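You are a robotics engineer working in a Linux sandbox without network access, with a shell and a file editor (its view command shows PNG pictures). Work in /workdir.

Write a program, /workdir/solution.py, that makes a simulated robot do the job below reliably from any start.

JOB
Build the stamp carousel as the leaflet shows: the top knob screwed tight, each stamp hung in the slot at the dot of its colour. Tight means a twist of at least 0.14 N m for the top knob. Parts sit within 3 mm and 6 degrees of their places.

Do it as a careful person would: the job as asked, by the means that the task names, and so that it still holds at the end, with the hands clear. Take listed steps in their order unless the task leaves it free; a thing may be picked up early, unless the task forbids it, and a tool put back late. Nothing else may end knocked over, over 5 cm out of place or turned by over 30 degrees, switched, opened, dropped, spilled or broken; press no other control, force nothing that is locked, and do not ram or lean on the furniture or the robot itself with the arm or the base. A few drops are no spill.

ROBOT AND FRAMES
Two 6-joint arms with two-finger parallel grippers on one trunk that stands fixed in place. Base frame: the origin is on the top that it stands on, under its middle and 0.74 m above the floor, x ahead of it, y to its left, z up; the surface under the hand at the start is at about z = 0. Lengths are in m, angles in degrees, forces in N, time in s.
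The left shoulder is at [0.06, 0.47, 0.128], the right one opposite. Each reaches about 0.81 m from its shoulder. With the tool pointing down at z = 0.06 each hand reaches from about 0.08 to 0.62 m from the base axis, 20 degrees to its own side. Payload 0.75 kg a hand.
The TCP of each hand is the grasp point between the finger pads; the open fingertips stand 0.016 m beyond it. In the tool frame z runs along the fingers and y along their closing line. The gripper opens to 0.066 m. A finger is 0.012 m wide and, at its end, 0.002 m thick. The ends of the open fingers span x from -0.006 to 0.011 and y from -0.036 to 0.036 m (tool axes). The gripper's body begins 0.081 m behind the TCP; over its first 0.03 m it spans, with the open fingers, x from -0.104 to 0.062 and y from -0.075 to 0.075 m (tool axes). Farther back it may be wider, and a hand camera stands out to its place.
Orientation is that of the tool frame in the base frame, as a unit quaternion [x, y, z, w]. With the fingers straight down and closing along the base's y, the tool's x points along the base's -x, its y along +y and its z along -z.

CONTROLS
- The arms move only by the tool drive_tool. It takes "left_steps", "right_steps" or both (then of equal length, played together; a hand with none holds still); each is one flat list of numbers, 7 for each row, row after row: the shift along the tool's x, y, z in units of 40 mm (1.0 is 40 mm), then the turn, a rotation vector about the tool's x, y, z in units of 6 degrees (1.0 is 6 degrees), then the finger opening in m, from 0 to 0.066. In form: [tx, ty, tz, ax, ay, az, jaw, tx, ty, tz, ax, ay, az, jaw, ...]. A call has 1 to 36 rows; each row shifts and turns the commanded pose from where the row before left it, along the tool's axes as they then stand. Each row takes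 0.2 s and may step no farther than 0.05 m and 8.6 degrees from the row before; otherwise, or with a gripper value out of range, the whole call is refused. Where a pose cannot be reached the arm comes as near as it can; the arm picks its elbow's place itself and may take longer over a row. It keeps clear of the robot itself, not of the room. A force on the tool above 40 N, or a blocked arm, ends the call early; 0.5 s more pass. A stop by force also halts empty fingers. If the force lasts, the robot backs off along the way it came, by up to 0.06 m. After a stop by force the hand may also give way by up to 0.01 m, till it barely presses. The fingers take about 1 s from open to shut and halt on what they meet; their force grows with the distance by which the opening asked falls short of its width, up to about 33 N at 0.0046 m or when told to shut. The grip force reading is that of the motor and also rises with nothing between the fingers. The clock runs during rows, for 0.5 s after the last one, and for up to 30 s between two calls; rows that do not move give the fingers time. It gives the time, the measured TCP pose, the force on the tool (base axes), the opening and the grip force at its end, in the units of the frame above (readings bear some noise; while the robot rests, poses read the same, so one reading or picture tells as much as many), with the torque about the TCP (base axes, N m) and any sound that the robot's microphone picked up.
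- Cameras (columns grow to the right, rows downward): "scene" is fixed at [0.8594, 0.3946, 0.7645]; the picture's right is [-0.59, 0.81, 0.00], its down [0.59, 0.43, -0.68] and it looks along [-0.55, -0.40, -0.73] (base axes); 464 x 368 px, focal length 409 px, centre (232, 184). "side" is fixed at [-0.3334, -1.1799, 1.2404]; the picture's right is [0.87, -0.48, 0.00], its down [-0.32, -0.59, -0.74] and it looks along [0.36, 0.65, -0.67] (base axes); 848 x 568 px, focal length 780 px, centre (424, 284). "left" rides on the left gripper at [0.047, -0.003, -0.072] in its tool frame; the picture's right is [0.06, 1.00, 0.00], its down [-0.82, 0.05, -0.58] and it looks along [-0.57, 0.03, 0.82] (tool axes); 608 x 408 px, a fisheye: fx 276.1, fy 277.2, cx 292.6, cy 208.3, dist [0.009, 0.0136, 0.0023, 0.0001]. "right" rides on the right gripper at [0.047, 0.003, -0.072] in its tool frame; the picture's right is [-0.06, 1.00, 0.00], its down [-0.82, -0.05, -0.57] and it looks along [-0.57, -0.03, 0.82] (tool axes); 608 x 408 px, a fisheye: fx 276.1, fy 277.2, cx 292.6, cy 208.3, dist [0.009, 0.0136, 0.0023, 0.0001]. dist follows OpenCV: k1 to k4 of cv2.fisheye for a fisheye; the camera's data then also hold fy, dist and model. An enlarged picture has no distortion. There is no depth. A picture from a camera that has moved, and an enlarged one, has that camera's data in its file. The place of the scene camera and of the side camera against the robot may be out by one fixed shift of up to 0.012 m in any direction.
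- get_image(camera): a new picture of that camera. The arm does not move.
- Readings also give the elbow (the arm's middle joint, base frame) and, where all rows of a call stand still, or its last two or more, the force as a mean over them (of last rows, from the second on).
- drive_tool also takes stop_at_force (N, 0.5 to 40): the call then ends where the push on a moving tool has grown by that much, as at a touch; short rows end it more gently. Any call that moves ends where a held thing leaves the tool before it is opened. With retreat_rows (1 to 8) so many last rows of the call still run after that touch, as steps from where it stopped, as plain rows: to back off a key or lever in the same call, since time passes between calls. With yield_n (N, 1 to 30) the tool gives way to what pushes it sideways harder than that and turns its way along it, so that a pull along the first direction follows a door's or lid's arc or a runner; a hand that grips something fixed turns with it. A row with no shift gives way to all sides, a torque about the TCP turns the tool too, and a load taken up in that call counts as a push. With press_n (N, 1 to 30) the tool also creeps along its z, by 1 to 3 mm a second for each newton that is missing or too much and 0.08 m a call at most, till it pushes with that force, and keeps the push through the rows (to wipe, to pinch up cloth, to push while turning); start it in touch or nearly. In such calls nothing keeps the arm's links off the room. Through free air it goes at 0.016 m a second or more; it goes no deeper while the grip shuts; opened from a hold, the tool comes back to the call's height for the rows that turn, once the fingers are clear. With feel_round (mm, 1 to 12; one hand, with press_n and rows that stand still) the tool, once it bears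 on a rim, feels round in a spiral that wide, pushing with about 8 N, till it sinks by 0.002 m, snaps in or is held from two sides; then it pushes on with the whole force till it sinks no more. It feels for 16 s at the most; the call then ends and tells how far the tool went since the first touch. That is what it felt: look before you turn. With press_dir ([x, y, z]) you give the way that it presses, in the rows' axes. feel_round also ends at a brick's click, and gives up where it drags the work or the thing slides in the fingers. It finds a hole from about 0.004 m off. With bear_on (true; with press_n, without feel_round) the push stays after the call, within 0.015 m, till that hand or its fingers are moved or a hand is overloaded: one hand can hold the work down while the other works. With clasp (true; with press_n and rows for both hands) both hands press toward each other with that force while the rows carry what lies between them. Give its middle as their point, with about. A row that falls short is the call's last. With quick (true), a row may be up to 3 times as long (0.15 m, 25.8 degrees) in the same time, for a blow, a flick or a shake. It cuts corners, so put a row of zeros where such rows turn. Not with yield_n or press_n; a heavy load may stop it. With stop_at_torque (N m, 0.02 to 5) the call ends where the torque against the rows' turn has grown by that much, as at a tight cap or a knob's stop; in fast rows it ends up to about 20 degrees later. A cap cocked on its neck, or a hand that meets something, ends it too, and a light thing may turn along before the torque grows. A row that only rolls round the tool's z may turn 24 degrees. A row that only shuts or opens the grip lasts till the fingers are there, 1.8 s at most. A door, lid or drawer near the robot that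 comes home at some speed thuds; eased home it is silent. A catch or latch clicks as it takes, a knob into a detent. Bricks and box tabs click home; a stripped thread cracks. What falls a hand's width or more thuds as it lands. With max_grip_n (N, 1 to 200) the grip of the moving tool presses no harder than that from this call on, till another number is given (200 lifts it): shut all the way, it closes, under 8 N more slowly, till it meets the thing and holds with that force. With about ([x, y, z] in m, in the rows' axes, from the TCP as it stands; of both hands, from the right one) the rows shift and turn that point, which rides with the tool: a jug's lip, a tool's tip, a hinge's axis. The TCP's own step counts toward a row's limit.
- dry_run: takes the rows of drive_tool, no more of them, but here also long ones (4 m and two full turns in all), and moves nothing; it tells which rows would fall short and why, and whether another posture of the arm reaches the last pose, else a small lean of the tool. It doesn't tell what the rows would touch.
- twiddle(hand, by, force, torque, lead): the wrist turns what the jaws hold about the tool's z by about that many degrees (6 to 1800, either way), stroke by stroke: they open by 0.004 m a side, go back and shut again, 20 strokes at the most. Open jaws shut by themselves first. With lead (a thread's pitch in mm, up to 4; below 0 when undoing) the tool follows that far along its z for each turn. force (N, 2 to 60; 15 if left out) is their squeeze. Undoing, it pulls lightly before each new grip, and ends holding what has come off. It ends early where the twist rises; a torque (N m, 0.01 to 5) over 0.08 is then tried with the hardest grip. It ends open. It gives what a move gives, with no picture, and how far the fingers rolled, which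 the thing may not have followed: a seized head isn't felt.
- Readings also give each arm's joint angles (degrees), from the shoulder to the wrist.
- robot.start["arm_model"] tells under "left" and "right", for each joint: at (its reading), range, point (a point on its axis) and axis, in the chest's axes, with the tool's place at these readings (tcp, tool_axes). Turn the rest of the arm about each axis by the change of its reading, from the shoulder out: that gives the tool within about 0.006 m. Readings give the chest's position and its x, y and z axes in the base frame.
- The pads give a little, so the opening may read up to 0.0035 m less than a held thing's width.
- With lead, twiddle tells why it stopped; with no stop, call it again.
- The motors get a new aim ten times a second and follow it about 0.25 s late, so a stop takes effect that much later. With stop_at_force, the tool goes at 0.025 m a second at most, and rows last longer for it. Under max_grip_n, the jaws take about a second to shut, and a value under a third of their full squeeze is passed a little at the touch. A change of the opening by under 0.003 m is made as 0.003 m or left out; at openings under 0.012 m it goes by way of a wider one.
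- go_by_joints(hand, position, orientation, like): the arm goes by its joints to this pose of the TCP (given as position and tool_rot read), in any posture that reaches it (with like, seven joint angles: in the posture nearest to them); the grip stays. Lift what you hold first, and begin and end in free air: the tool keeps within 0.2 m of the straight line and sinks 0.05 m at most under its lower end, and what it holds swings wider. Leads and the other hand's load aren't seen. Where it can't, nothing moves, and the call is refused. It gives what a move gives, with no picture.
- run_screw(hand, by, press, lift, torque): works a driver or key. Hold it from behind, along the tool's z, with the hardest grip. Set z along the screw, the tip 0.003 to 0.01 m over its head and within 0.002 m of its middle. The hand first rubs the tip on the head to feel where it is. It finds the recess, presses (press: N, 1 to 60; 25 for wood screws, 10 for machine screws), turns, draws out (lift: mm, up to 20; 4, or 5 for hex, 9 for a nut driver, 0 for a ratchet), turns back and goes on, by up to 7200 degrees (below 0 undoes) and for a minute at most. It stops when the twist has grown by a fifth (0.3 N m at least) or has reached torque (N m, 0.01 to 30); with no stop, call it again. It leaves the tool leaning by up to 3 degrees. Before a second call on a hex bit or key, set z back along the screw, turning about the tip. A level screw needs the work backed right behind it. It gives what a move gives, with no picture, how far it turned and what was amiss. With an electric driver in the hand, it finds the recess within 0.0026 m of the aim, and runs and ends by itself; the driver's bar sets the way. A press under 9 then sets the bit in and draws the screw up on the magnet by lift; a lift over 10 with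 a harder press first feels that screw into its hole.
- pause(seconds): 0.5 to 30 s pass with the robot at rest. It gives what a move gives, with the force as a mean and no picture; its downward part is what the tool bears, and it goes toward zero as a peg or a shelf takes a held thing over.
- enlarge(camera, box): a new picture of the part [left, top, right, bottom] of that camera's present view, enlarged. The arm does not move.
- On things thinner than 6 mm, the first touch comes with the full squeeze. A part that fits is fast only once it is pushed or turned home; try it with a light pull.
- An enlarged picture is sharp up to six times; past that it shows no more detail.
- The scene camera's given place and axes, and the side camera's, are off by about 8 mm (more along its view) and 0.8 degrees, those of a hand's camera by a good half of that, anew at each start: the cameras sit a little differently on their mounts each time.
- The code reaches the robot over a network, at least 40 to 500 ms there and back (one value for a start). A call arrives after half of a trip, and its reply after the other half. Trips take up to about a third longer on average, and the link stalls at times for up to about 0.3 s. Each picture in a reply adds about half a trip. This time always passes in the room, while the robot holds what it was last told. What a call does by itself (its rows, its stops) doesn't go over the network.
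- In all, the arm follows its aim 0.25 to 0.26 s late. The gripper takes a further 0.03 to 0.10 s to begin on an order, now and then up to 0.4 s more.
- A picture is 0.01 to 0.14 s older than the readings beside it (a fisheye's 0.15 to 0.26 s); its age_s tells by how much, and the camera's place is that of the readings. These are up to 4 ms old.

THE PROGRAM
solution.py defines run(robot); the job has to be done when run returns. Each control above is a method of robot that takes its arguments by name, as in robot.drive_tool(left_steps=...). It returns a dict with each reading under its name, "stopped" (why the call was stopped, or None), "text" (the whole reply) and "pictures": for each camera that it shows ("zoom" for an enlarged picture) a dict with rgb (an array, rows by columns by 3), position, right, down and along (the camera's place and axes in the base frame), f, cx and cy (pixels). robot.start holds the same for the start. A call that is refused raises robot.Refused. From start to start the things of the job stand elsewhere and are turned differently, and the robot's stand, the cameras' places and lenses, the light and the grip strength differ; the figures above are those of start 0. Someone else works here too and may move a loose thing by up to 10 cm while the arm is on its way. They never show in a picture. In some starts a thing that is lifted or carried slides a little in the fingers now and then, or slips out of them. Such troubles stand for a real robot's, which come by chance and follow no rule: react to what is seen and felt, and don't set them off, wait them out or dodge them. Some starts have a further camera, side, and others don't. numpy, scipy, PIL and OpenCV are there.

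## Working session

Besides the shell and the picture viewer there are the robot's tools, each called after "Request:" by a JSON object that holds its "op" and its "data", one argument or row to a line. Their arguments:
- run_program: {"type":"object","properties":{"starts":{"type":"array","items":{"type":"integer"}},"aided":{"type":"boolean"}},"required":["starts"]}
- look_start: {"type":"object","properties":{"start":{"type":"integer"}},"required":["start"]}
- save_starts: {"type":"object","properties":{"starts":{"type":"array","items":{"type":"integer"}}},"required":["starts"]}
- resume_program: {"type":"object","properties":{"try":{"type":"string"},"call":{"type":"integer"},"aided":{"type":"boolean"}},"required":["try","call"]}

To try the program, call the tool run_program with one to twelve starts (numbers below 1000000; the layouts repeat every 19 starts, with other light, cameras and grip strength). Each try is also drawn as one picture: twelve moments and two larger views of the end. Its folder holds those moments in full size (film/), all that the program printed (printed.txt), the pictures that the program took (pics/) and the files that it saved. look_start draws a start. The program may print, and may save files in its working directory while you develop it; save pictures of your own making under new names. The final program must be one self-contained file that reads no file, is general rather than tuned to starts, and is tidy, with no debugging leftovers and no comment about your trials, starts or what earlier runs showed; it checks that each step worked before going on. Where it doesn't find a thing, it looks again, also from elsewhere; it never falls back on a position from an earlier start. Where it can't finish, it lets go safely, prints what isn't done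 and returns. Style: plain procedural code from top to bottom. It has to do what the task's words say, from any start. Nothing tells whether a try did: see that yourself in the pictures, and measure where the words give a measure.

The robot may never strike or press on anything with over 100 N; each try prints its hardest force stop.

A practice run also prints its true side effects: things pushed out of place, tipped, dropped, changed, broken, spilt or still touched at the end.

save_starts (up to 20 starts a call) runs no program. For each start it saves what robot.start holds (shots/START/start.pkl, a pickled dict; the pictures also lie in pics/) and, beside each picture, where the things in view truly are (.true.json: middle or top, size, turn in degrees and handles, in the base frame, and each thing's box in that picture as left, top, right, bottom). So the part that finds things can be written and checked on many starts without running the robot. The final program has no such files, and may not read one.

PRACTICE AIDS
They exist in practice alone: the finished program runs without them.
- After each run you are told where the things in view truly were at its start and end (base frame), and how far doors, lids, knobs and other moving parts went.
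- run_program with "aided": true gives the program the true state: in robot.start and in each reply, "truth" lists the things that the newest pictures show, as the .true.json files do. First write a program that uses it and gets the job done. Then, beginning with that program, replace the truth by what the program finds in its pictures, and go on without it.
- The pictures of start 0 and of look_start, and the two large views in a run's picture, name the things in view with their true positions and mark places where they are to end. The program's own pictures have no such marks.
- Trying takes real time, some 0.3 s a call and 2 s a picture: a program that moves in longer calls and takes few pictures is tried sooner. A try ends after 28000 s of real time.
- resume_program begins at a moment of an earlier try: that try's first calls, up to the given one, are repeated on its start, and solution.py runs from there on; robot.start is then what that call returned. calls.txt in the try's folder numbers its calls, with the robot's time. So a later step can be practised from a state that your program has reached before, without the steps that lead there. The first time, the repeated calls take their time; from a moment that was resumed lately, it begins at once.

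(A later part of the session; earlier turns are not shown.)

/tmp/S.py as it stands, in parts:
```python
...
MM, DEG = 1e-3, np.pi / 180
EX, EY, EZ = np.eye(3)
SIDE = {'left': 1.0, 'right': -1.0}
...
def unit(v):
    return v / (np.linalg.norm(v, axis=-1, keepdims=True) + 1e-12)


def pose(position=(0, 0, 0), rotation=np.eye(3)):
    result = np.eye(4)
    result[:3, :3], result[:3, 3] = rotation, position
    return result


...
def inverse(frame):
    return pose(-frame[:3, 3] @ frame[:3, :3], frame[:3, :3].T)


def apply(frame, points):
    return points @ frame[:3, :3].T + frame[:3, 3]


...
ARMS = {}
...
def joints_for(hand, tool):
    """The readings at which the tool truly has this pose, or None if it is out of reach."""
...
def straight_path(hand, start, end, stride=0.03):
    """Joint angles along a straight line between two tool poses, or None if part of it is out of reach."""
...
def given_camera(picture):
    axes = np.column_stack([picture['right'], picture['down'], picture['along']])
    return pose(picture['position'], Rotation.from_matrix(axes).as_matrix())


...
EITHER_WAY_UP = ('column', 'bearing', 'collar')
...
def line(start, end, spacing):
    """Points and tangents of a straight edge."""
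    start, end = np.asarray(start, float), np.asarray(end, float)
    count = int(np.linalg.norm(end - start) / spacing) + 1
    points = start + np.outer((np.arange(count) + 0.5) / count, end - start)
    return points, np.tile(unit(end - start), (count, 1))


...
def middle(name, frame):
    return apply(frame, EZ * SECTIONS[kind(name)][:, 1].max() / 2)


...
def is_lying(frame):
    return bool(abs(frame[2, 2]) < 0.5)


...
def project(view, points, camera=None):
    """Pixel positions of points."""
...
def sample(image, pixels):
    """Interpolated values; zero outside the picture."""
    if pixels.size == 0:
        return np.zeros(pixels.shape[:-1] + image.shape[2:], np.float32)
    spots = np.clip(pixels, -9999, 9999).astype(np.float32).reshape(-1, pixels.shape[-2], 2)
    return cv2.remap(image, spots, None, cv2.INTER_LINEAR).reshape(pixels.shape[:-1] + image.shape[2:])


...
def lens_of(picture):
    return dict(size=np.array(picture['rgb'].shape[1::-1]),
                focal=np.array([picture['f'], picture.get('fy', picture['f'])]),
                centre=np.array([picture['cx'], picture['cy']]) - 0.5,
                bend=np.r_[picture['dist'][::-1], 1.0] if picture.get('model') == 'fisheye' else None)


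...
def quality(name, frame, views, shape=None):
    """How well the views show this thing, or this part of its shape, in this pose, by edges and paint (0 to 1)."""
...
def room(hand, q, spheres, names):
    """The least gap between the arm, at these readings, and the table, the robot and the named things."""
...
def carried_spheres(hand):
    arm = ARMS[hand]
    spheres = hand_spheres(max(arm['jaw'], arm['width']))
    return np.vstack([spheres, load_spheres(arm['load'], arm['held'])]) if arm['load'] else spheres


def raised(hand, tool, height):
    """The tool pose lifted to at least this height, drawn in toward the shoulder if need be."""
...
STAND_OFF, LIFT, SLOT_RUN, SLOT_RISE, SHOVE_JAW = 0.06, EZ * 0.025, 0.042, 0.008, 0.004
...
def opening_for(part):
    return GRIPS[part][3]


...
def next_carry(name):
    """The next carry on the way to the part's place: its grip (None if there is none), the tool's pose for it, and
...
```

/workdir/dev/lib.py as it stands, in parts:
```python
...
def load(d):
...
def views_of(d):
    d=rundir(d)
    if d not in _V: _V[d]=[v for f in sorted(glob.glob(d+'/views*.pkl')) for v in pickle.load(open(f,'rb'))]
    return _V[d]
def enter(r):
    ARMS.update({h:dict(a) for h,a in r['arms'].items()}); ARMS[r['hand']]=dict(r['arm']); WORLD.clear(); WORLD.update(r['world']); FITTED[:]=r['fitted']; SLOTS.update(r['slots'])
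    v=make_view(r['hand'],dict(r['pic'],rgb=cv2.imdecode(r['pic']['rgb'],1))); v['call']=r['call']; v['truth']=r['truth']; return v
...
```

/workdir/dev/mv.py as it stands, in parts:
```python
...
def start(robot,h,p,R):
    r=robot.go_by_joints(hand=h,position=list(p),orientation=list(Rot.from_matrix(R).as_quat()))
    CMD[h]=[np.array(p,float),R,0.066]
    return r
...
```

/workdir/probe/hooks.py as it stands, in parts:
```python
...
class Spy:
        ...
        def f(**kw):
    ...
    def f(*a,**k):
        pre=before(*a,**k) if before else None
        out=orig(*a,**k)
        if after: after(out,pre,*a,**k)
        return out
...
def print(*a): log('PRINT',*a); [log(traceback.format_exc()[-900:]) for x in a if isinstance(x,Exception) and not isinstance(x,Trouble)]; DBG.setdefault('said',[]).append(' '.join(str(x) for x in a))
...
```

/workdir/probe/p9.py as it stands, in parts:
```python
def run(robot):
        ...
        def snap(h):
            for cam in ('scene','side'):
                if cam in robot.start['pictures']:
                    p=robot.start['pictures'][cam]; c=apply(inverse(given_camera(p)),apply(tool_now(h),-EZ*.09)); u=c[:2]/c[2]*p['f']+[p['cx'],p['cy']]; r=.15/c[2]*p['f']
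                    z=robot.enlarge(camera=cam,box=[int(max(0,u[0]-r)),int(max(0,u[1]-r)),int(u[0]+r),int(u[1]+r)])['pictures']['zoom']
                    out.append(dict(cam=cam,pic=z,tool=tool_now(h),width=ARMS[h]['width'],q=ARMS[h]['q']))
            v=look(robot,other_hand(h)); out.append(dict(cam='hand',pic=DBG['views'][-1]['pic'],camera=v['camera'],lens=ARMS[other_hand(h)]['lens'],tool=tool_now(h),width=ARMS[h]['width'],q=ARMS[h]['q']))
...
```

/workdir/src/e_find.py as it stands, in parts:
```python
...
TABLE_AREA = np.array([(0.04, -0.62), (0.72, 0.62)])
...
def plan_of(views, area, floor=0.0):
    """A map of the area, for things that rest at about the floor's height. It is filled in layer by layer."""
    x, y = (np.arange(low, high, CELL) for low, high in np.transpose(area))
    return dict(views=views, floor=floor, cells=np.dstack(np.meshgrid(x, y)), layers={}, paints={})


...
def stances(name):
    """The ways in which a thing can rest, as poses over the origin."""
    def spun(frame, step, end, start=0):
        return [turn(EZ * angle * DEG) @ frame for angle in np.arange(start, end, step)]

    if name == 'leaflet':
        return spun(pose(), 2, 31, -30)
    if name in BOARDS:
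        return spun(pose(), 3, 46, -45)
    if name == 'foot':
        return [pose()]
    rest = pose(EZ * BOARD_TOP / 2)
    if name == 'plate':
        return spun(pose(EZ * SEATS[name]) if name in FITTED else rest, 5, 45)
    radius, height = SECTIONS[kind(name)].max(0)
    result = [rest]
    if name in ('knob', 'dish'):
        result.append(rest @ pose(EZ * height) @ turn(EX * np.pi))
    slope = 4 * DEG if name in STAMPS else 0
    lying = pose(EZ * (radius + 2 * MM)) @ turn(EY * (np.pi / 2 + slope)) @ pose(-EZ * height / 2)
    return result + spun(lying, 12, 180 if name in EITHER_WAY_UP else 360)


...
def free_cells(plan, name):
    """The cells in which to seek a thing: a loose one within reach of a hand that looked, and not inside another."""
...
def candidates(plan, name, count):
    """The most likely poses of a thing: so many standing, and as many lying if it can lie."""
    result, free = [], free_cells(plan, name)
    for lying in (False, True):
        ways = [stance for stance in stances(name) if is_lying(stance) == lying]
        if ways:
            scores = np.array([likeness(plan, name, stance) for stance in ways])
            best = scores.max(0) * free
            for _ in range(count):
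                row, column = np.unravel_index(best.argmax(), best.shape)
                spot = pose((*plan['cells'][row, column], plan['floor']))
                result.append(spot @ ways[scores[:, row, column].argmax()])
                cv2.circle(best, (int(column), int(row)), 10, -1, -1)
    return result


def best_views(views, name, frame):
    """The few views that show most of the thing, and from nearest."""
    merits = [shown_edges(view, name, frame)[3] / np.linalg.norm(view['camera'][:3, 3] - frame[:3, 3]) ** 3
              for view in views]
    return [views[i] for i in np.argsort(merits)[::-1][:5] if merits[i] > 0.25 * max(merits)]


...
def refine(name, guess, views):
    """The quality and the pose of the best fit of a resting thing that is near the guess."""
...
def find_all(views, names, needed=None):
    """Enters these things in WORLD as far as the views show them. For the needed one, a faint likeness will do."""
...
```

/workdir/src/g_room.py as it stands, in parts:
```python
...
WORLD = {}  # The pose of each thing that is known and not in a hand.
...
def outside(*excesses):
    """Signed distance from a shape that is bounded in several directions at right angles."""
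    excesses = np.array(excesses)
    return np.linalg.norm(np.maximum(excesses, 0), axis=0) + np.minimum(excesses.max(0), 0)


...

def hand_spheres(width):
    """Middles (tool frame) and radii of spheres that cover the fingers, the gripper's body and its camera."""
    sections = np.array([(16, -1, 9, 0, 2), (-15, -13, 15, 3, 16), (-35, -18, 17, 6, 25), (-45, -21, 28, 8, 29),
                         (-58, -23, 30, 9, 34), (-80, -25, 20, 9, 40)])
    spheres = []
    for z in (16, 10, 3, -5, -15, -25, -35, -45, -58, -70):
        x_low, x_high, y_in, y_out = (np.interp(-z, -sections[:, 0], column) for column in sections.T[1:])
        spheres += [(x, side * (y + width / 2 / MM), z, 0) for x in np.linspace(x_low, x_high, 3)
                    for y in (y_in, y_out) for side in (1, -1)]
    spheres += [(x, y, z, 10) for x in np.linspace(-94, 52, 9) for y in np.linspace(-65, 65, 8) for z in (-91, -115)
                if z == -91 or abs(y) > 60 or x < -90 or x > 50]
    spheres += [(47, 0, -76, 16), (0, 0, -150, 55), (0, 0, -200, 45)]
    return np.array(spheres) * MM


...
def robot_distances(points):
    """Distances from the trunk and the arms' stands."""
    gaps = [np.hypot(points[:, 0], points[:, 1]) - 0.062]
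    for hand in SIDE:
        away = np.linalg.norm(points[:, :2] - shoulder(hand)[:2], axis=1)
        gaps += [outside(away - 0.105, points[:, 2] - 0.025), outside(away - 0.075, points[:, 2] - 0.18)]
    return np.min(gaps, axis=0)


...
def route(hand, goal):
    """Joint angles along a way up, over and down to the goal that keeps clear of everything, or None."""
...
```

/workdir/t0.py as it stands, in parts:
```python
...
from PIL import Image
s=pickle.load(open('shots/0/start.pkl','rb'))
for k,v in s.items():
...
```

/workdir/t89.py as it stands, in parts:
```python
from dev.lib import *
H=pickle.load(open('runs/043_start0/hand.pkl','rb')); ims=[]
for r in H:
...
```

View /tmp/a.png

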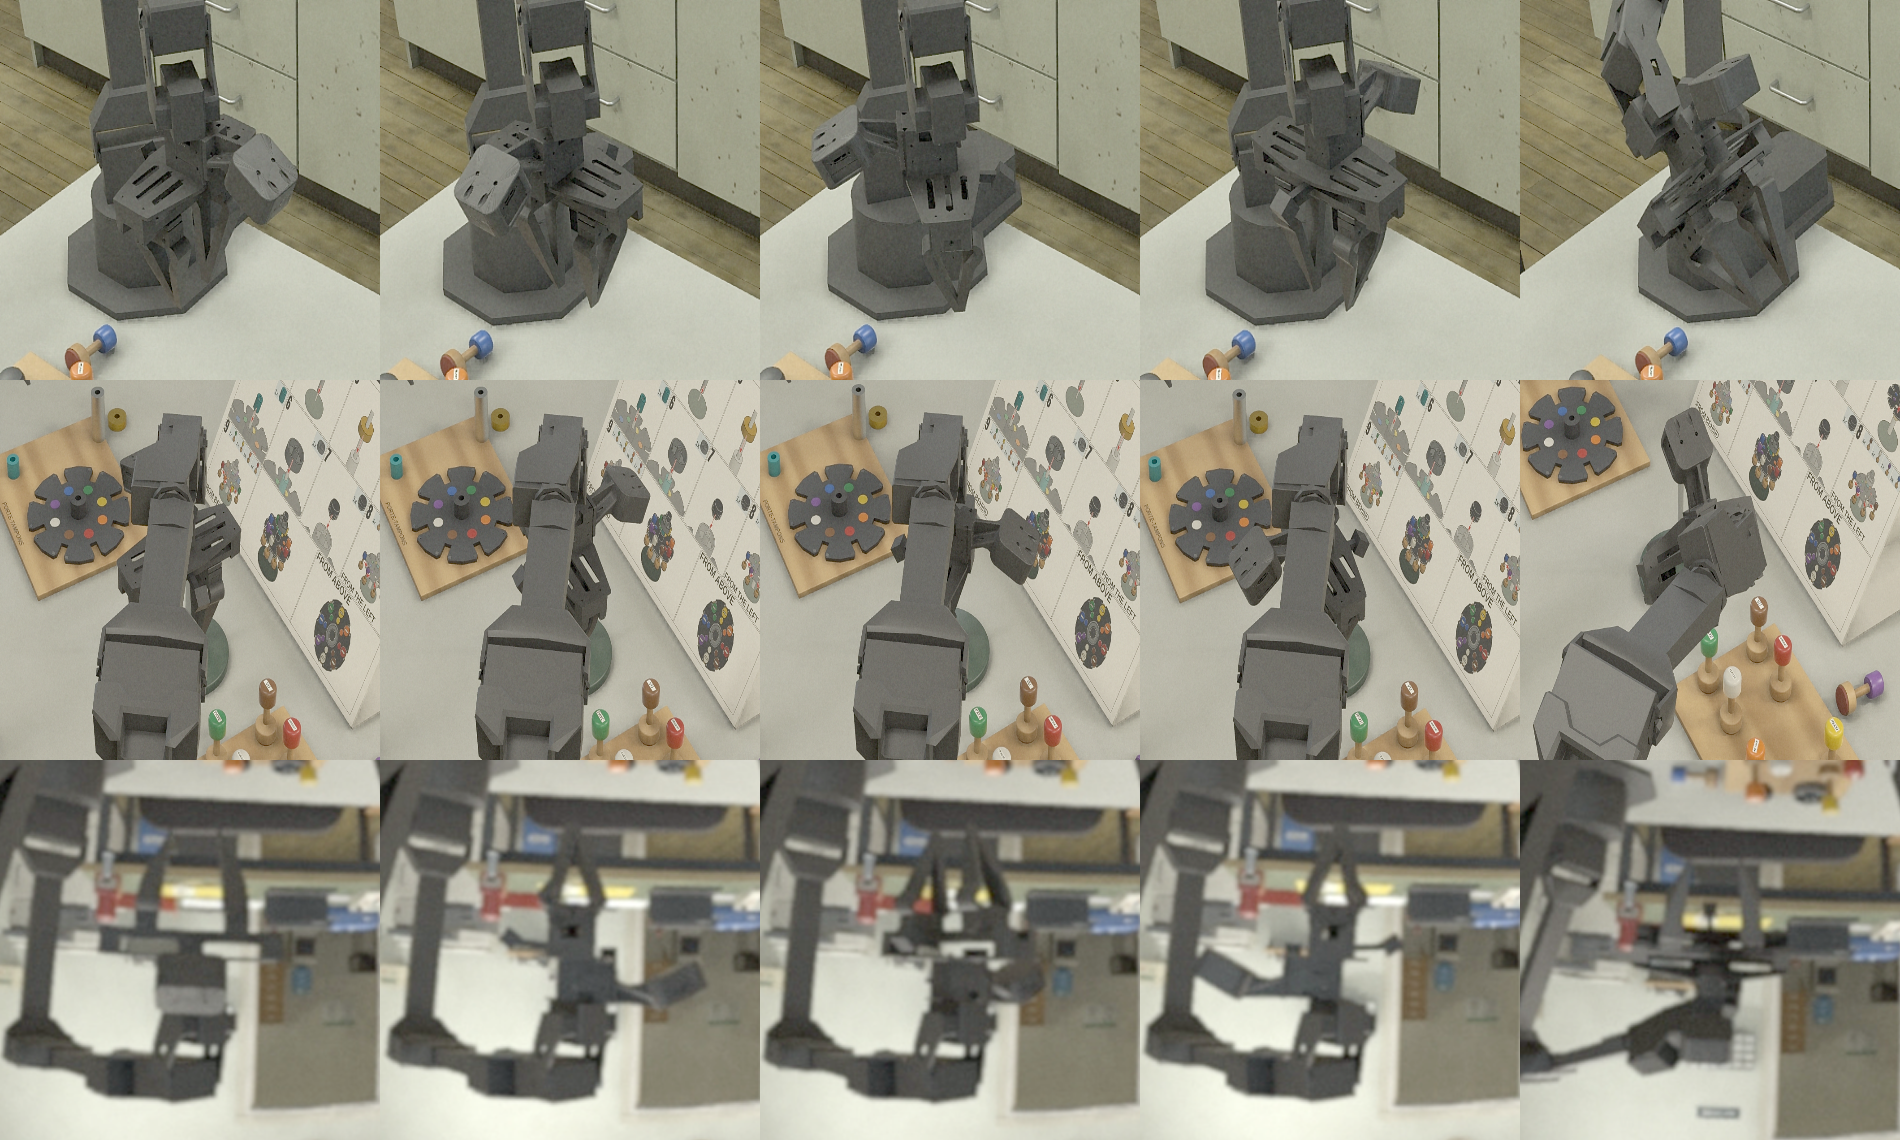

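```bash
cd /workdir && cat > t90.py <<'EOF'
from dev.lib import *
H=[r for r in pickle.load(open('runs/043_start0/hand.pkl','rb')) if r['cam']=='hand']; ims=[]
def rect(v,rgb,frame,ax,a,z,s=2):
    A,Z=np.meshgrid(np.arange(a[0],a[1],1/s),np.arange(z[0],z[1],np.sign(z[1]-z[0])/s))
    P=(A[...,None]*ax+Z[...,None]*EZ)*MM
    im=np.ascontiguousarray((255*(sample(rgb,project(v,apply(frame,P)))/255)**.6).astype(np.uint8))
    for k in range(a[0],a[1],20): cv2.line(im,((k-a[0])*s,0),((k-a[0])*s,999),(255,0,255) if k==0 else (0,200,255),1); cv2.putText(im,str(k),((k-a[0])*s+1,10),0,.33,(255,0,0))
    for k in range(z[0],z[1],20*np.sign(z[1]-z[0])): y=abs(k-z[0])*s; cv2.line(im,(0,y),(999,y),(0,200,255),1); cv2.putText(im,str(k),(1,y-2),0,.33,(255,0,0))
    return im
for k,ax in ((0,EY),(1,EX),(3,EX)):
    r=H[k]; v=dict(r['lens'],camera=r['camera']); print(apply(inverse(r['tool']),r['camera'][:3,3]))
    ims.append(rect(v,cv2.imdecode(r['pic']['rgb'],1),r['tool'],ax,(-120,100),(-240,20)))
vs=[enter(r) for r in views_of('043_start0')]
vs=[v for v in vs if v['bend'] is not None and sample(v['clear'],project(v,np.array([[0,0,.02],[0,0,.1],[0,0,.16]]))).min()>.5]
print(len(vs))
P=pickle.load(open('shots/0/start.pkl','rb'))['pictures']['scene']; vs=vs[:2]+[dict(lens_of(P),camera=given_camera(P),rgb=P['rgb'])]
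P=pickle.load(open('shots/0/start.pkl','rb'))['pictures']['side']; vs+=[dict(lens_of(P),camera=given_camera(P),rgb=P['rgb'])]
row=[]
for v in vs[-3:]:
    c=v['camera'][:3,3]; print(c); row.append(rect(v,v['rgb'],np.eye(4),unit(np.cross(EZ,c)),(-120,100),(220,-40)))
row+=[row[0]*0]*(3-len(row))
cv2.imwrite('/tmp/a.png',np.vstack([np.hstack(ims),np.hstack(row)])[...,::-1])
EOF
python t90.py
```

```text
[-0.45  0.01 -0.11]
[-0.    0.45 -0.1 ]
[-0.   -0.45 -0.09]
6
[0.25 0.25 0.3 ]
[0.86 0.39 0.76]
[-0.33 -1.18  1.24]
```

View /tmp/a.png

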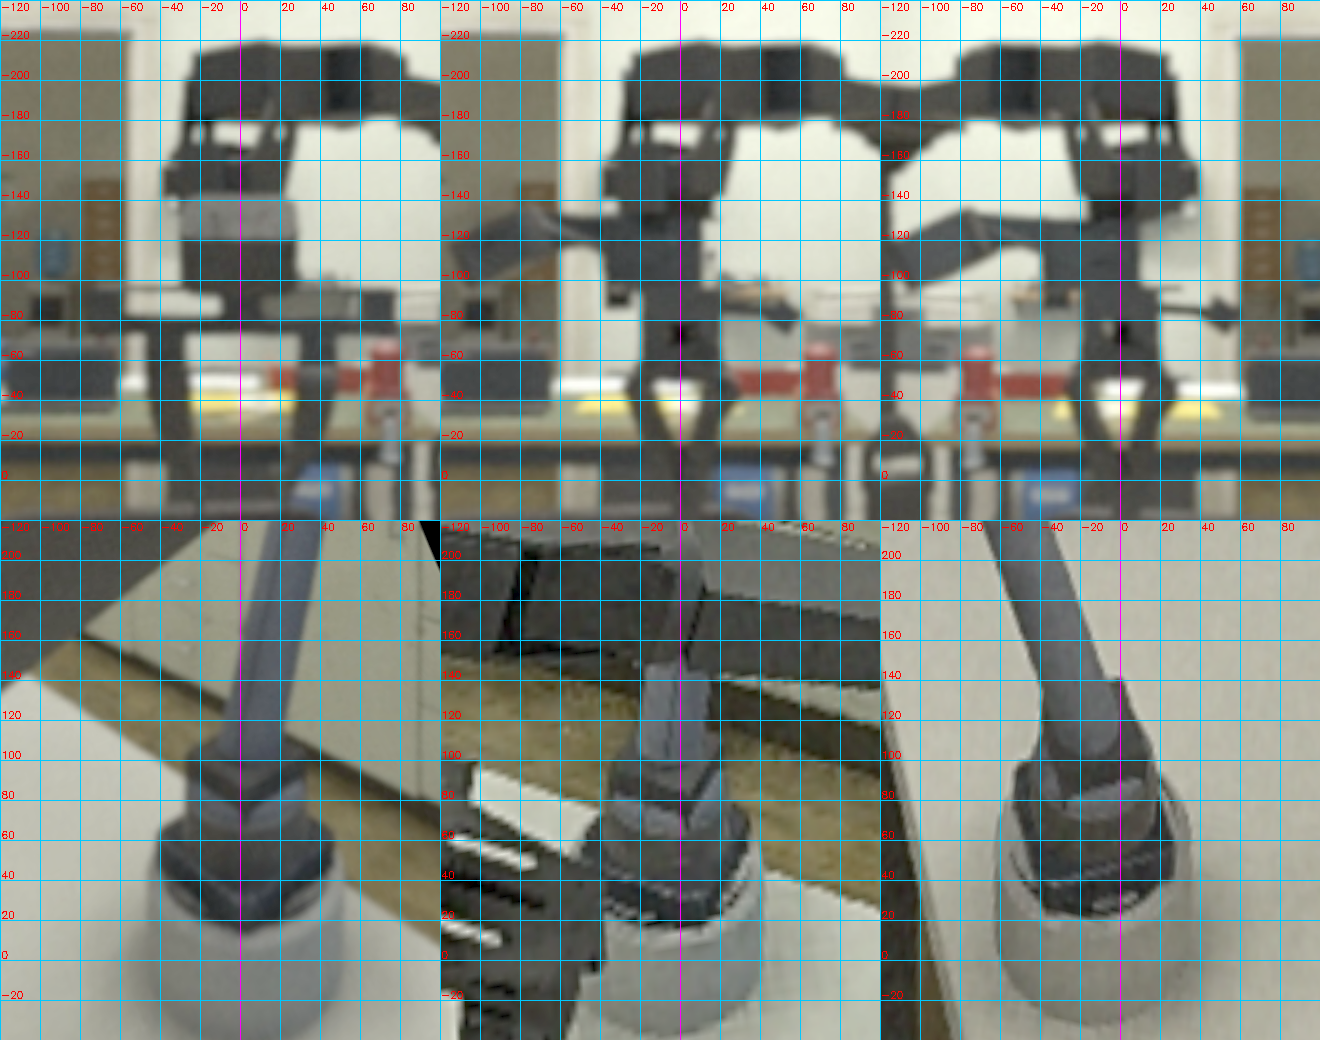

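```bash
cd /workdir && cp -r src dev/src_ctx10_a && sed -n 75,246p src/d_vision.py && cat t85.py t42.py
```

```text
    return make_view(hand, robot.get_image(camera=hand)['pictures'][hand])


def look_closely(robot, hand, point, radius):
    """An enlarged picture of what lies within the radius of a point."""
    lens, camera = ARMS[hand]['lens'], tool_now(hand) @ ARMS[hand]['mount']
    half = np.clip(lens['focal'][0] * radius / np.linalg.norm(point - camera[:3, 3]), 45, 150)
    centre = np.clip(project(lens, point, camera), half, lens['size'] - half)
    box = np.round(np.r_[centre - half, centre + half]).astype(int).tolist()
    return make_view(hand, robot.enlarge(camera=hand, box=box)['pictures']['zoom'])


def grain(lab, blur, faint):
    """Edge directions as doubled angles (cosine, sine), of length near one on any clear edge."""
    smooth = cv2.GaussianBlur(lab, (0, 0), blur)
    gx, gy = cv2.Sobel(smooth, -1, 1, 0) / 8, cv2.Sobel(smooth, -1, 0, 1) / 8
    xx, yy, xy = (gx * gx).sum(2), (gy * gy).sum(2), (gx * gy).sum(2)
    return np.dstack([xx - yy, 2 * xy]) / (xx + yy + faint ** 2)[..., None]


def doubled(directions):
    x, y = directions[..., 0], directions[..., 1]
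    return np.stack([x * x - y * y, 2 * x * y], -1)


def colour_at(points, views):
    spots = [(view, project(view, points)) for view in views]
    return np.median(np.concatenate([sample(view['rgb'], pixels)[sample(view['clear'], pixels) > 0.9]
                                     for view, pixels in spots]), axis=0)


def learn_table_colour(hand, views):
    """Notes how the hand's camera shows the table. If that is too bright for it, it is reckoned from the dark foot."""
    views = [view for view in views if view['hand'] == hand]
    colour = colour_at(np.array(list(product(np.arange(0.08, 0.22, 0.01), np.arange(-0.12, 0.12, 0.01), [0]))), views)
    if colour.max() > 245 and 'foot' in WORLD:
        colour = colour_at(apply(WORLD['foot'], patch('foot')), views) / np.float32(PAINTS['foot'][0])
    ARMS[hand]['table colour'] = colour


def tints(view, pixels):
    """Logarithms, taken against the table's colour, of the colours and of the brightest that the camera can show."""
    colours = sample(view['rgb'], pixels)
    both = np.concatenate([colours, np.full_like(colours, 255)], axis=-1)
    return np.log(both / np.tile(ARMS[view['hand']]['table colour'], 2) + np.float32(0.05))


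def paint_miss(name, tint):
    """Squared distance of tints from a paint; shade and gloss count less than hue."""
    colour, shade = PAINTS[name]
    paint = np.log(np.array(colour) + 0.05)
    hue = unit(paint - paint.mean())
    strength = hue @ paint
    scales = np.array([np.full(3, 1 / 3) / shade, hue / (0.05 + 0.22 * strength),
                       np.cross(hue, unit(np.ones(3))) / (0.05 + 0.04 * strength)])
    return (((tint[..., :3] - np.minimum(paint, tint[..., 3:])) @ scales.T) ** 2).sum(-1)


def paint_match(name, tint):
    return 1 / (1 + (paint_miss(name, tint) / 9) ** 2)


# ---------------------------------------------------------------- fitting shapes to edges

WIDE, NARROW = (8, 5, 3, 2, 1.2, 0.7), (3, 2, 1.2, 0.7)  # How far (mm) an edge is sought in each round of a fit.


def shown_edges(view, name, frame):
    """The visible edge points of a thing: (own frame, pixels, normals in the picture, share in view)."""
    eye = apply(inverse(frame), view['camera'][:3, 3])
    if name == 'fingers':
        points, tangents = finger_edges(view['width'])
    else:
        points, tangents = outline(name, eye, max(0.7 * MM, 2 * np.linalg.norm(eye) / view['focal'][0]))
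    pixels = project(view, apply(frame, points))
    along = unit(project(view, apply(frame, points + 1e-4 * tangents)) - pixels)
    seen = sample(np.ones_like(view['clear']) if name == 'fingers' else view['clear'], pixels) > 0.9
    return points[seen], pixels[seen], along[seen, ::-1] * [1, -1], seen.mean()


def match_edges(view, name, frame, reach):
    """For each visible edge point, the picture's best edge within reach (m) across it."""
    points, pixels, normals, _ = shown_edges(view, name, frame)
    if len(points) < 8:
        return None
    placed = apply(frame, points)
    rate = np.column_stack([((project(view, placed + 1e-5 * e) - pixels) * normals).sum(1) / 1e-5 for e in np.eye(3)])
    scale = np.linalg.norm(rate, axis=1)
    span = max(1.5, reach * np.median(scale))
    offsets = np.arange(-int(span) - 3, int(span) + 4.0)
    across = pixels[:, None] + normals[:, None] * offsets[:, None]
    along = normals[:, None, ::-1] * [1, -1]
    colours = sum(sample(view['lab'], across + k * along) for k in (-1, 0, 1)) / 3
    slope = np.linalg.norm(colours[:, 2:] - colours[:, :-2], axis=2) / 2
    left, middle, right = slope[:, :-2], slope[:, 1:-1], slope[:, 2:]
    peak = (middle >= left) & (middle > right)
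    if name != 'fingers':
        peak &= sample(view['clear'], across[:, 2:-2]) > 0.5
    merit = peak * np.sqrt(middle) * np.exp(-0.5 * (offsets[2:-2] / span) ** 2)
    best = np.arange(len(points)), merit.argmax(1)
    found = offsets[2:-2][best[1]] + (0.5 * (left - right) / np.minimum(left - 2 * middle + right, -1e-6))[best]
    return dict(view=view, name=name, points=points, pixels=pixels + normals * found[:, None], normals=normals,
                weight=np.minimum(middle[best] / 2.5, 1) * peak[best], gap=found / scale, scale=scale,
                slope=np.hstack([rate, np.cross(placed - frame[:3, 3], rate)]) / scale[:, None],
                blur=np.maximum(0.25 * span, 0.5) / scale)


def fit(name, guess, views, shift, tilt, reaches):
    """Fits a thing to the edges in the views. The guess may be off by shift (mm) and tilt (degrees) per axis."""
    spread = np.r_[np.broadcast_to(shift, 3) * MM, np.broadcast_to(tilt, 3) * DEG]
    frame = guess
    for reach in reaches:
        matches = [m for m in (match_edges(view, name, frame, reach * MM) for view in views) if m]
        if not matches:
            return guess
        slope, gap, weight, blur = (np.concatenate([m[key] for m in matches])
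                                    for key in ('slope', 'gap', 'weight', 'blur'))
        step, back = np.zeros(6), difference(frame, guess)
        for _ in range(5):
            trust = 0.1 * weight / (blur ** 2 + (gap - slope @ step) ** 2)
            step = np.linalg.solve(slope.T @ (slope * trust[:, None]) + np.diag(spread ** -2),
                                   slope.T @ (trust * gap) + back / spread ** 2)
        frame = nudge(frame, step)
    return frame


def edge_support(view, name, frame):
    """How well the picture's edges follow the thing's (0 to 1), and the share of it in view."""
    _, pixels, normals, share = shown_edges(view, name, frame)
    if len(pixels) < 8:
        return 0.0, 0.0
    return float((sample(view['grain'], pixels) * doubled(normals)).sum(1).mean()), share


def quality(name, frame, views, shape=None):
    """How well the views show this thing, or this part of its shape, in this pose, by edges and paint (0 to 1)."""
    total = weights = 0.0
    for view in views:
        support, share = edge_support(view, shape or name, frame)
        if name in PAINTS and share > 0:
            pixels = project(view, apply(frame, patch(name)))
            seen = sample(view['clear'], pixels) > 0.9
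            match = np.percentile(paint_match(name, tints(view, pixels[seen])), 60) if seen.any() else 0.5
            support *= 0.2 + 0.8 * match
        total, weights = total + support * share, weights + share
    return total / max(weights, 0.4)


def recognised(name, frame, views, shape=None):
    """Whether the views show the thing in this pose. With very clear edges, shade or gloss may falsify its paint."""
    return quality(name, frame, views, shape) > 0.32 or quality(None, frame, views, shape or name) > 0.68


def evidence(name, frame, views):
    """How much edge this pose explains. Unlike quality, it favours the pose that accounts for more detail."""
    total = 0.0
    for view in views:
        _, pixels, normals, _ = shown_edges(view, name, frame)
        total += ((sample(view['grain'], pixels) * doubled(normals)).sum(1) - 0.2).sum()
    return total


def calibrate_mount(hand, views):
    """Finds where the camera sits on the hand from where it shows the fingers."""
    arm = ARMS[hand]
    views = [dict(view, camera=arm['given_mount']) for view in views]
    starts = [pose(np.array([x, y, z]) * MM) for x in (-6, 0, 6) for y in (-5, 0, 5) for z in (-8, 0, 8)]
    fits = [fit('fingers', start, views, 5, 0.3, (4, 3, 2, 1, 0.5)) for start in starts]
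    fingers = max(fits, key=lambda frame: sum(edge_support(view, 'fingers', frame)[0] for view in views))
    arm['mount'] = inverse(fit('fingers', fingers, views, 5, 0.3, (0.5, 0.5))) @ arm['given_mount']


from dev.lib import *
st=pickle.load(open(f'runs/{sys.argv[1]}/states.pkl','rb'))
rng=np.random.default_rng(1); ks=sorted(st); out=[]
for i in range(int(sys.argv[2])):
    j=rng.integers(3,13); name=(STACK+STAMPS)[j]; a,w,f,s=st[ks[j]]; ARMS.update({h:dict(x) for h,x in a.items()}); WORLD.clear(); WORLD.update(w); FITTED[:]=f; SLOTS.update(s)
    for h in SIDE: ARMS[h]['q']=joints_for(h,parking_pose(h))
    src=WORLD.pop(name)[:3,3]
    while True:
        an=rng.uniform(-180,0)*DEG; p=WORLD['foot'][:3,3]+rng.uniform(.07,.12)*np.array([np.cos(an),np.sin(an),0]); p[2]=BOARD_TOP*(off_board(p)<0)
        fr=settled(name,lying_at(name,p,rng.uniform(0,7)) if rng.random()<(.9 if name in STAMPS+('column',) else .4) else pose(p))
        b=load_spheres(name,fr)[:,:3]
        if min(distances(b,all_but(*BOARDS)).min(),robot_distances(b).min())>0 and fr[2,3]<.03 and not 'foot' in perches_under(name,fr): break
    WORLD[name]=fr; t=time.time(); log=[]
    for k in range(4):
        if next_carry(name)[0] is not None: log.append('ok'); break
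        r=best_shove(name)
        if r is None: log.append('STUCK'); break
        ARMS[r[0]].update(jaw=.004,width=.004)
        d=(r[2]-r[1])[:3,3]; d-=unit(d)*.006; log.append('%s%.0f/%.0f'%(r[0][0],np.arctan2(d[1],d[0])/DEG,np.linalg.norm(d)/MM)+('' if route(r[0],r[1]@pose(-EZ*STAND_OFF)) else 'NOROUTE')); WORLD[name]=settled(name,pose(d)@WORLD[name])
    print(name,(middle(name,fr)/MM).round(),fr[:3,2],'R%.0f'%(np.linalg.norm((middle(name,fr)-WORLD['foot'][:3,3])[:2])/MM),log,round(time.time()-t),flush=True)
"""t42.py run call[:name] ... : draws views with the load or the named things"""
from dev.lib import *
ims=[]
for a in sys.argv[2:]:
    k,*names=a.split(':'); v=state(sys.argv[1],int(k)); h=v['hand']
    items=[(n,frame_of('foot' if n=='tip' else n)) for n in names or [ARMS[h]['load']] if n and n not in('-','all')]
    if names==['all']: items=list(WORLD.items())
    print(v['call'],h,ARMS[h]['load'],[round(edge_support(v,*i)[0],2) for i in items])
    ims.append(draw(v,items))
H=500 if len(ims)<3 else 380
cv2.imwrite('/tmp/a.png',np.hstack([cv2.resize(i,(i.shape[1]*H//i.shape[0],H)) for i in ims])[...,::-1])
```

```bash
cd /workdir && cat > e.py <<'EOF'
from dev.ed import *
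sub('g_room.py','''def hand_spheres(width):
    """Middles (tool frame) and radii of spheres that cover the fingers, the gripper's body and its camera."""''','''def box_spheres(*spans):
    """Spheres (mm) that cover a box."""
    return list(product(*(np.linspace(low + 4.5, high - 4.5, 1 + (high - low + 8) // 18) for low, high in spans), [8]))


def hand_spheres(width):
    """Middles (tool frame) and radii of spheres that cover the fingers, their rail, the cameras and the wrist."""''')
cut('g_room.py','''    spheres += [(x, y, z, 10) for x in np.linspace(-94''','''    return np.array(spheres) * MM''','''    spheres += box_spheres((-21, 21), (-76, 76), (-100, -73)) + box_spheres((-116, 12), (-23, 22), (-135, -95))
    spheres += [(47, 0, -78, 16), (-15, 0, -112, 34), (0, 0, -150, 48), (0, 0, -200, 45)]
''')
sub('g_room.py','''    gaps = [np.hypot(points[:, 0], points[:, 1]) - 0.062]
    for hand in SIDE:''','''    away = np.linalg.norm(points[:, :2], axis=1)
    gaps = [outside(away - radius, points[:, 2] - top) for radius, top in ((0.06, 0.06), (0.048, 0.125), (0.034, 1))]
    for hand in SIDE:''')
sub('e_find.py','''    if name in ('knob', 'dish'):
        result.append(rest''','''    if name not in EITHER_WAY_UP:
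        result.append(rest''')
sub('e_find.py','''    """The most likely poses of a thing: so many standing, and as many lying if it can lie."""
    result, free = [], free_cells(plan, name)
    for lying in (False, True):
        ways = [stance for stance in stances(name) if is_lying(stance) == lying]''','''    """The most likely poses of a thing: so many upright, and as many lying or upside down if it can rest so."""
    result, free = [], free_cells(plan, name)
    for upward in (1, 0, -1):
        ways = [stance for stance in stances(name) if round(stance[2, 2]) == upward]''')
EOF
python e.py; cat > t91.py <<'EOF'
"""t91 run call name: replay of a review, with plan"""
from dev.lib import *
run,call,name=sys.argv[1],int(sys.argv[2]),sys.argv[3]
rs=[r for r in views_of(run) if call-int(sys.argv[4] if len(sys.argv)>4 else 16)<r['call']<=call]
vs=[enter(r) for r in rs]; WORLD.pop(name,None); print(len(vs),'views')
plan=plan_of(vs,TABLE_AREA)
for g in candidates(plan,name,2):
    bv=best_views(vs,name,g); m,f=refine(name,g,bv); print(round(m,2),round(quality(None,f,bv,name),2),len(bv),(middle(name,f)/MM).round(),f[:3,2])
find_all(vs,[name],name)
if name in WORLD:
    r=next_carry(name); print(r[0],None if r[0] is None else (r[1][:3,2],r[1][:3,0],None if r[2] is None else r[2][:3,2:].T))
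    if r[0]: 
        ARMS[r[0][0]].update(jaw=opening_for(r[0][1]),width=opening_for(r[0][1])); print('route',route(r[0][0],r[1]@pose(-EZ*STAND_OFF)) is not None)
EOF
python t91.py 042_start194 574 green 32; python t91.py 042_start194 556 green;  python t91.py 042_start194 610 green 32; python t91.py 042_start200 633 red; python t91.py 042_start204 588 orange 30; python t91.py 042_start204 626 orange 30
```

```text
14 views
0.14 0.62 5 [ 193. -163.   33.] [0. 0. 1.]
0.04 0.08 4 [149. 436.  32.] [0. 0. 1.]
0.04 0.1 5 [499. 162.  14.] [-0.13 -0.99 -0.07]
0.04 0.07 4 [143. 419.  14.] [-0.87 -0.49 -0.07]
0.61 0.87 5 [ 192. -160.   32.] [-0.  0. -1.]
0.13 0.24 5 [ 224. -107.   32.] [-0. -0. -1.]
('right', 'stamp', np.float64(-2.4085543677521746)) (array([ 0.67, -0.01, -0.74]), array([ 0.74, -0.01,  0.67]), array([[-0.  , -1.  , -0.07],
       [ 0.5 , -0.33,  0.02]]))
route True
6 views
0.14 0.63 4 [ 193. -163.   33.] [-0.  0.  1.]
0.06 0.12 4 [313.   9.  32.] [ 0. -0.  1.]
0.12 0.18 4 [ 199. -142.   14.] [-0.3  -0.95 -0.07]
0.06 0.11 5 [ 233. -116.   19.] [-0.95  0.3  -0.1 ]
0.7 0.86 4 [ 192. -160.   32.] [-0.  0. -1.]
0.18 0.32 4 [ 223. -106.   32.] [-0. -0. -1.]
('right', 'stamp', np.float64(-2.4085543677521746)) (array([ 0.67,  0.04, -0.74]), array([0.74, 0.05, 0.67]), array([[-0.  , -1.  , -0.07],
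       [ 0.5 , -0.33,  0.02]]))
route True
14 views
0.14 0.61 5 [ 191. -157.   32.] [-0. -0.  1.]
0.09 0.16 4 [ 94. 384.  33.] [-0. -0.  1.]
0.03 0.06 1 [ 143. -594.   14.] [-0.94  0.33 -0.07]
0.09 0.1 5 [ 245. -123.   21.] [-0.91  0.42 -0.07]
0.59 0.91 5 [ 192. -160.   32.] [-0.  0. -1.]
0.11 0.21 5 [285. -51.  32.] [ 0. -0. -1.]
('right', 'stamp', np.float64(-2.4085543677521746)) (array([ 0.67,  0.04, -0.74]), array([0.74, 0.04, 0.67]), array([[-0.  , -1.  , -0.07],
       [ 0.5 , -0.33,  0.02]]))
route True
6 views
0.21 0.38 4 [101. -71.  33.] [-0. -0.  1.]
0.12 0.16 5 [134.   4.  32.] [0. 0. 1.]
0.7 0.79 4 [ 83. -67.  14.] [-0.97  0.23 -0.07]
0.23 0.26 3 [ 40. -57.  14.] [ 0.97 -0.23 -0.07]
0.14 0.26 4 [133.   3.  33.] [ 0.  0. -1.]
0.1 0.2 4 [116. -68.  33.] [-0. -0. -1.]
('right', 'stamp', np.float64(1.8675022996339325)) (array([-0.18,  0.21, -0.96]), array([-0.96,  0.17,  0.22]), array([[ 0.71, -0.71, -0.07],
       [ 0.13, -0.15,  0.02]]))
route True
12 views
0.09 0.12 5 [ 337. -232.   40.] [0. 0. 1.]
0.05 0.05 5 [405. 296.  40.] [ 0. -0.  1.]
0.1 0.11 5 [405. 279.  22.] [ 0.33 -0.94 -0.07]
0.09 0.11 5 [ 431. -250.   22.] [ 0.1  -0.99 -0.07]
0.06 0.08 4 [ 304. -468.   40.] [-0. -0. -1.]
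0.06 0.08 4 [ 431. -466.   40.] [ 0.  0. -1.]
None None
13 views
0.16 0.27 5 [134. -62.  33.] [ 0. -0.  1.]
0.09 0.21 5 [125. -19.  32.] [-0.  0.  1.]
0.67 0.73 5 [129. -44.  14.] [-0.27  0.96 -0.07]
0.09 0.13 4 [ 432. -476.   22.] [ 0.14  0.99 -0.07]
0.12 0.17 2 [ 287. -486.   40.] [ 0.  0. -1.]
0.04 0.04 3 [ 417. -476.   40.] [ 0.  0. -1.]
('right', 'neck', 1.8675022996339325) (array([ 0.4 ,  0.35, -0.85]), array([-0.41,  0.89,  0.18]), array([[ 0.71, -0.71, -0.07],
       [ 0.19, -0.21,  0.02]]))
route False
```

```bash
cd /workdir && cat >> t91.py <<'EOF'
        hand=r[0][0]; goal=r[1]@pose(-EZ*STAND_OFF); sp=carried_spheres(hand); print(joints_for(hand,goal)/DEG,room(hand,joints_for(hand,goal),sp,WORLD),ARMS[hand]['q']/DEG)
        for h in np.arange(.1,.37,.04):
            r2=raised(hand,goal,h); p2=straight_path(hand,r2,goal) if r2 is not goal else None
            print(h.round(2),r2[:3,3].round(3),None if p2 is None else [round(room(hand,q,sp,WORLD)*1000) for q in p2])
EOF
python t91.py 042_start204 626 orange 30 | tail -9; python t42.py 042_start204 560:all 562:all 564:all 566:all | cut -c1-40
```

```text
route False
[  97.66    5.71  121.27  -44.64   41.63 -164.77] 0.024671389871715618 [ 13.02 -25.42  98.8   -3.81 106.89  -6.  ]
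0.1 [ 0.1  -0.08  0.1 ] [31, 29, 25]
0.14 [ 0.09 -0.17  0.14] [75, 83, 68, 55, 43, 29, 25]
0.18 [ 0.1  -0.08  0.07] None
0.22 [0.11 0.02 0.22] None
0.26 [ 0.11 -0.03  0.26] None
0.3 [ 0.1  -0.08  0.3 ] None
0.34 [ 0.1  -0.08  0.34] None
553 right orange [0.0, 0.0, 0.95, 0.0, 0
562 right None [0.61, 0.85, 0.93, 0.0, -
564 right None [0.59, 0.9, 0.91, 0.73, -
566 right None [0.73, 0.79, 0.96, 0.78, 
```

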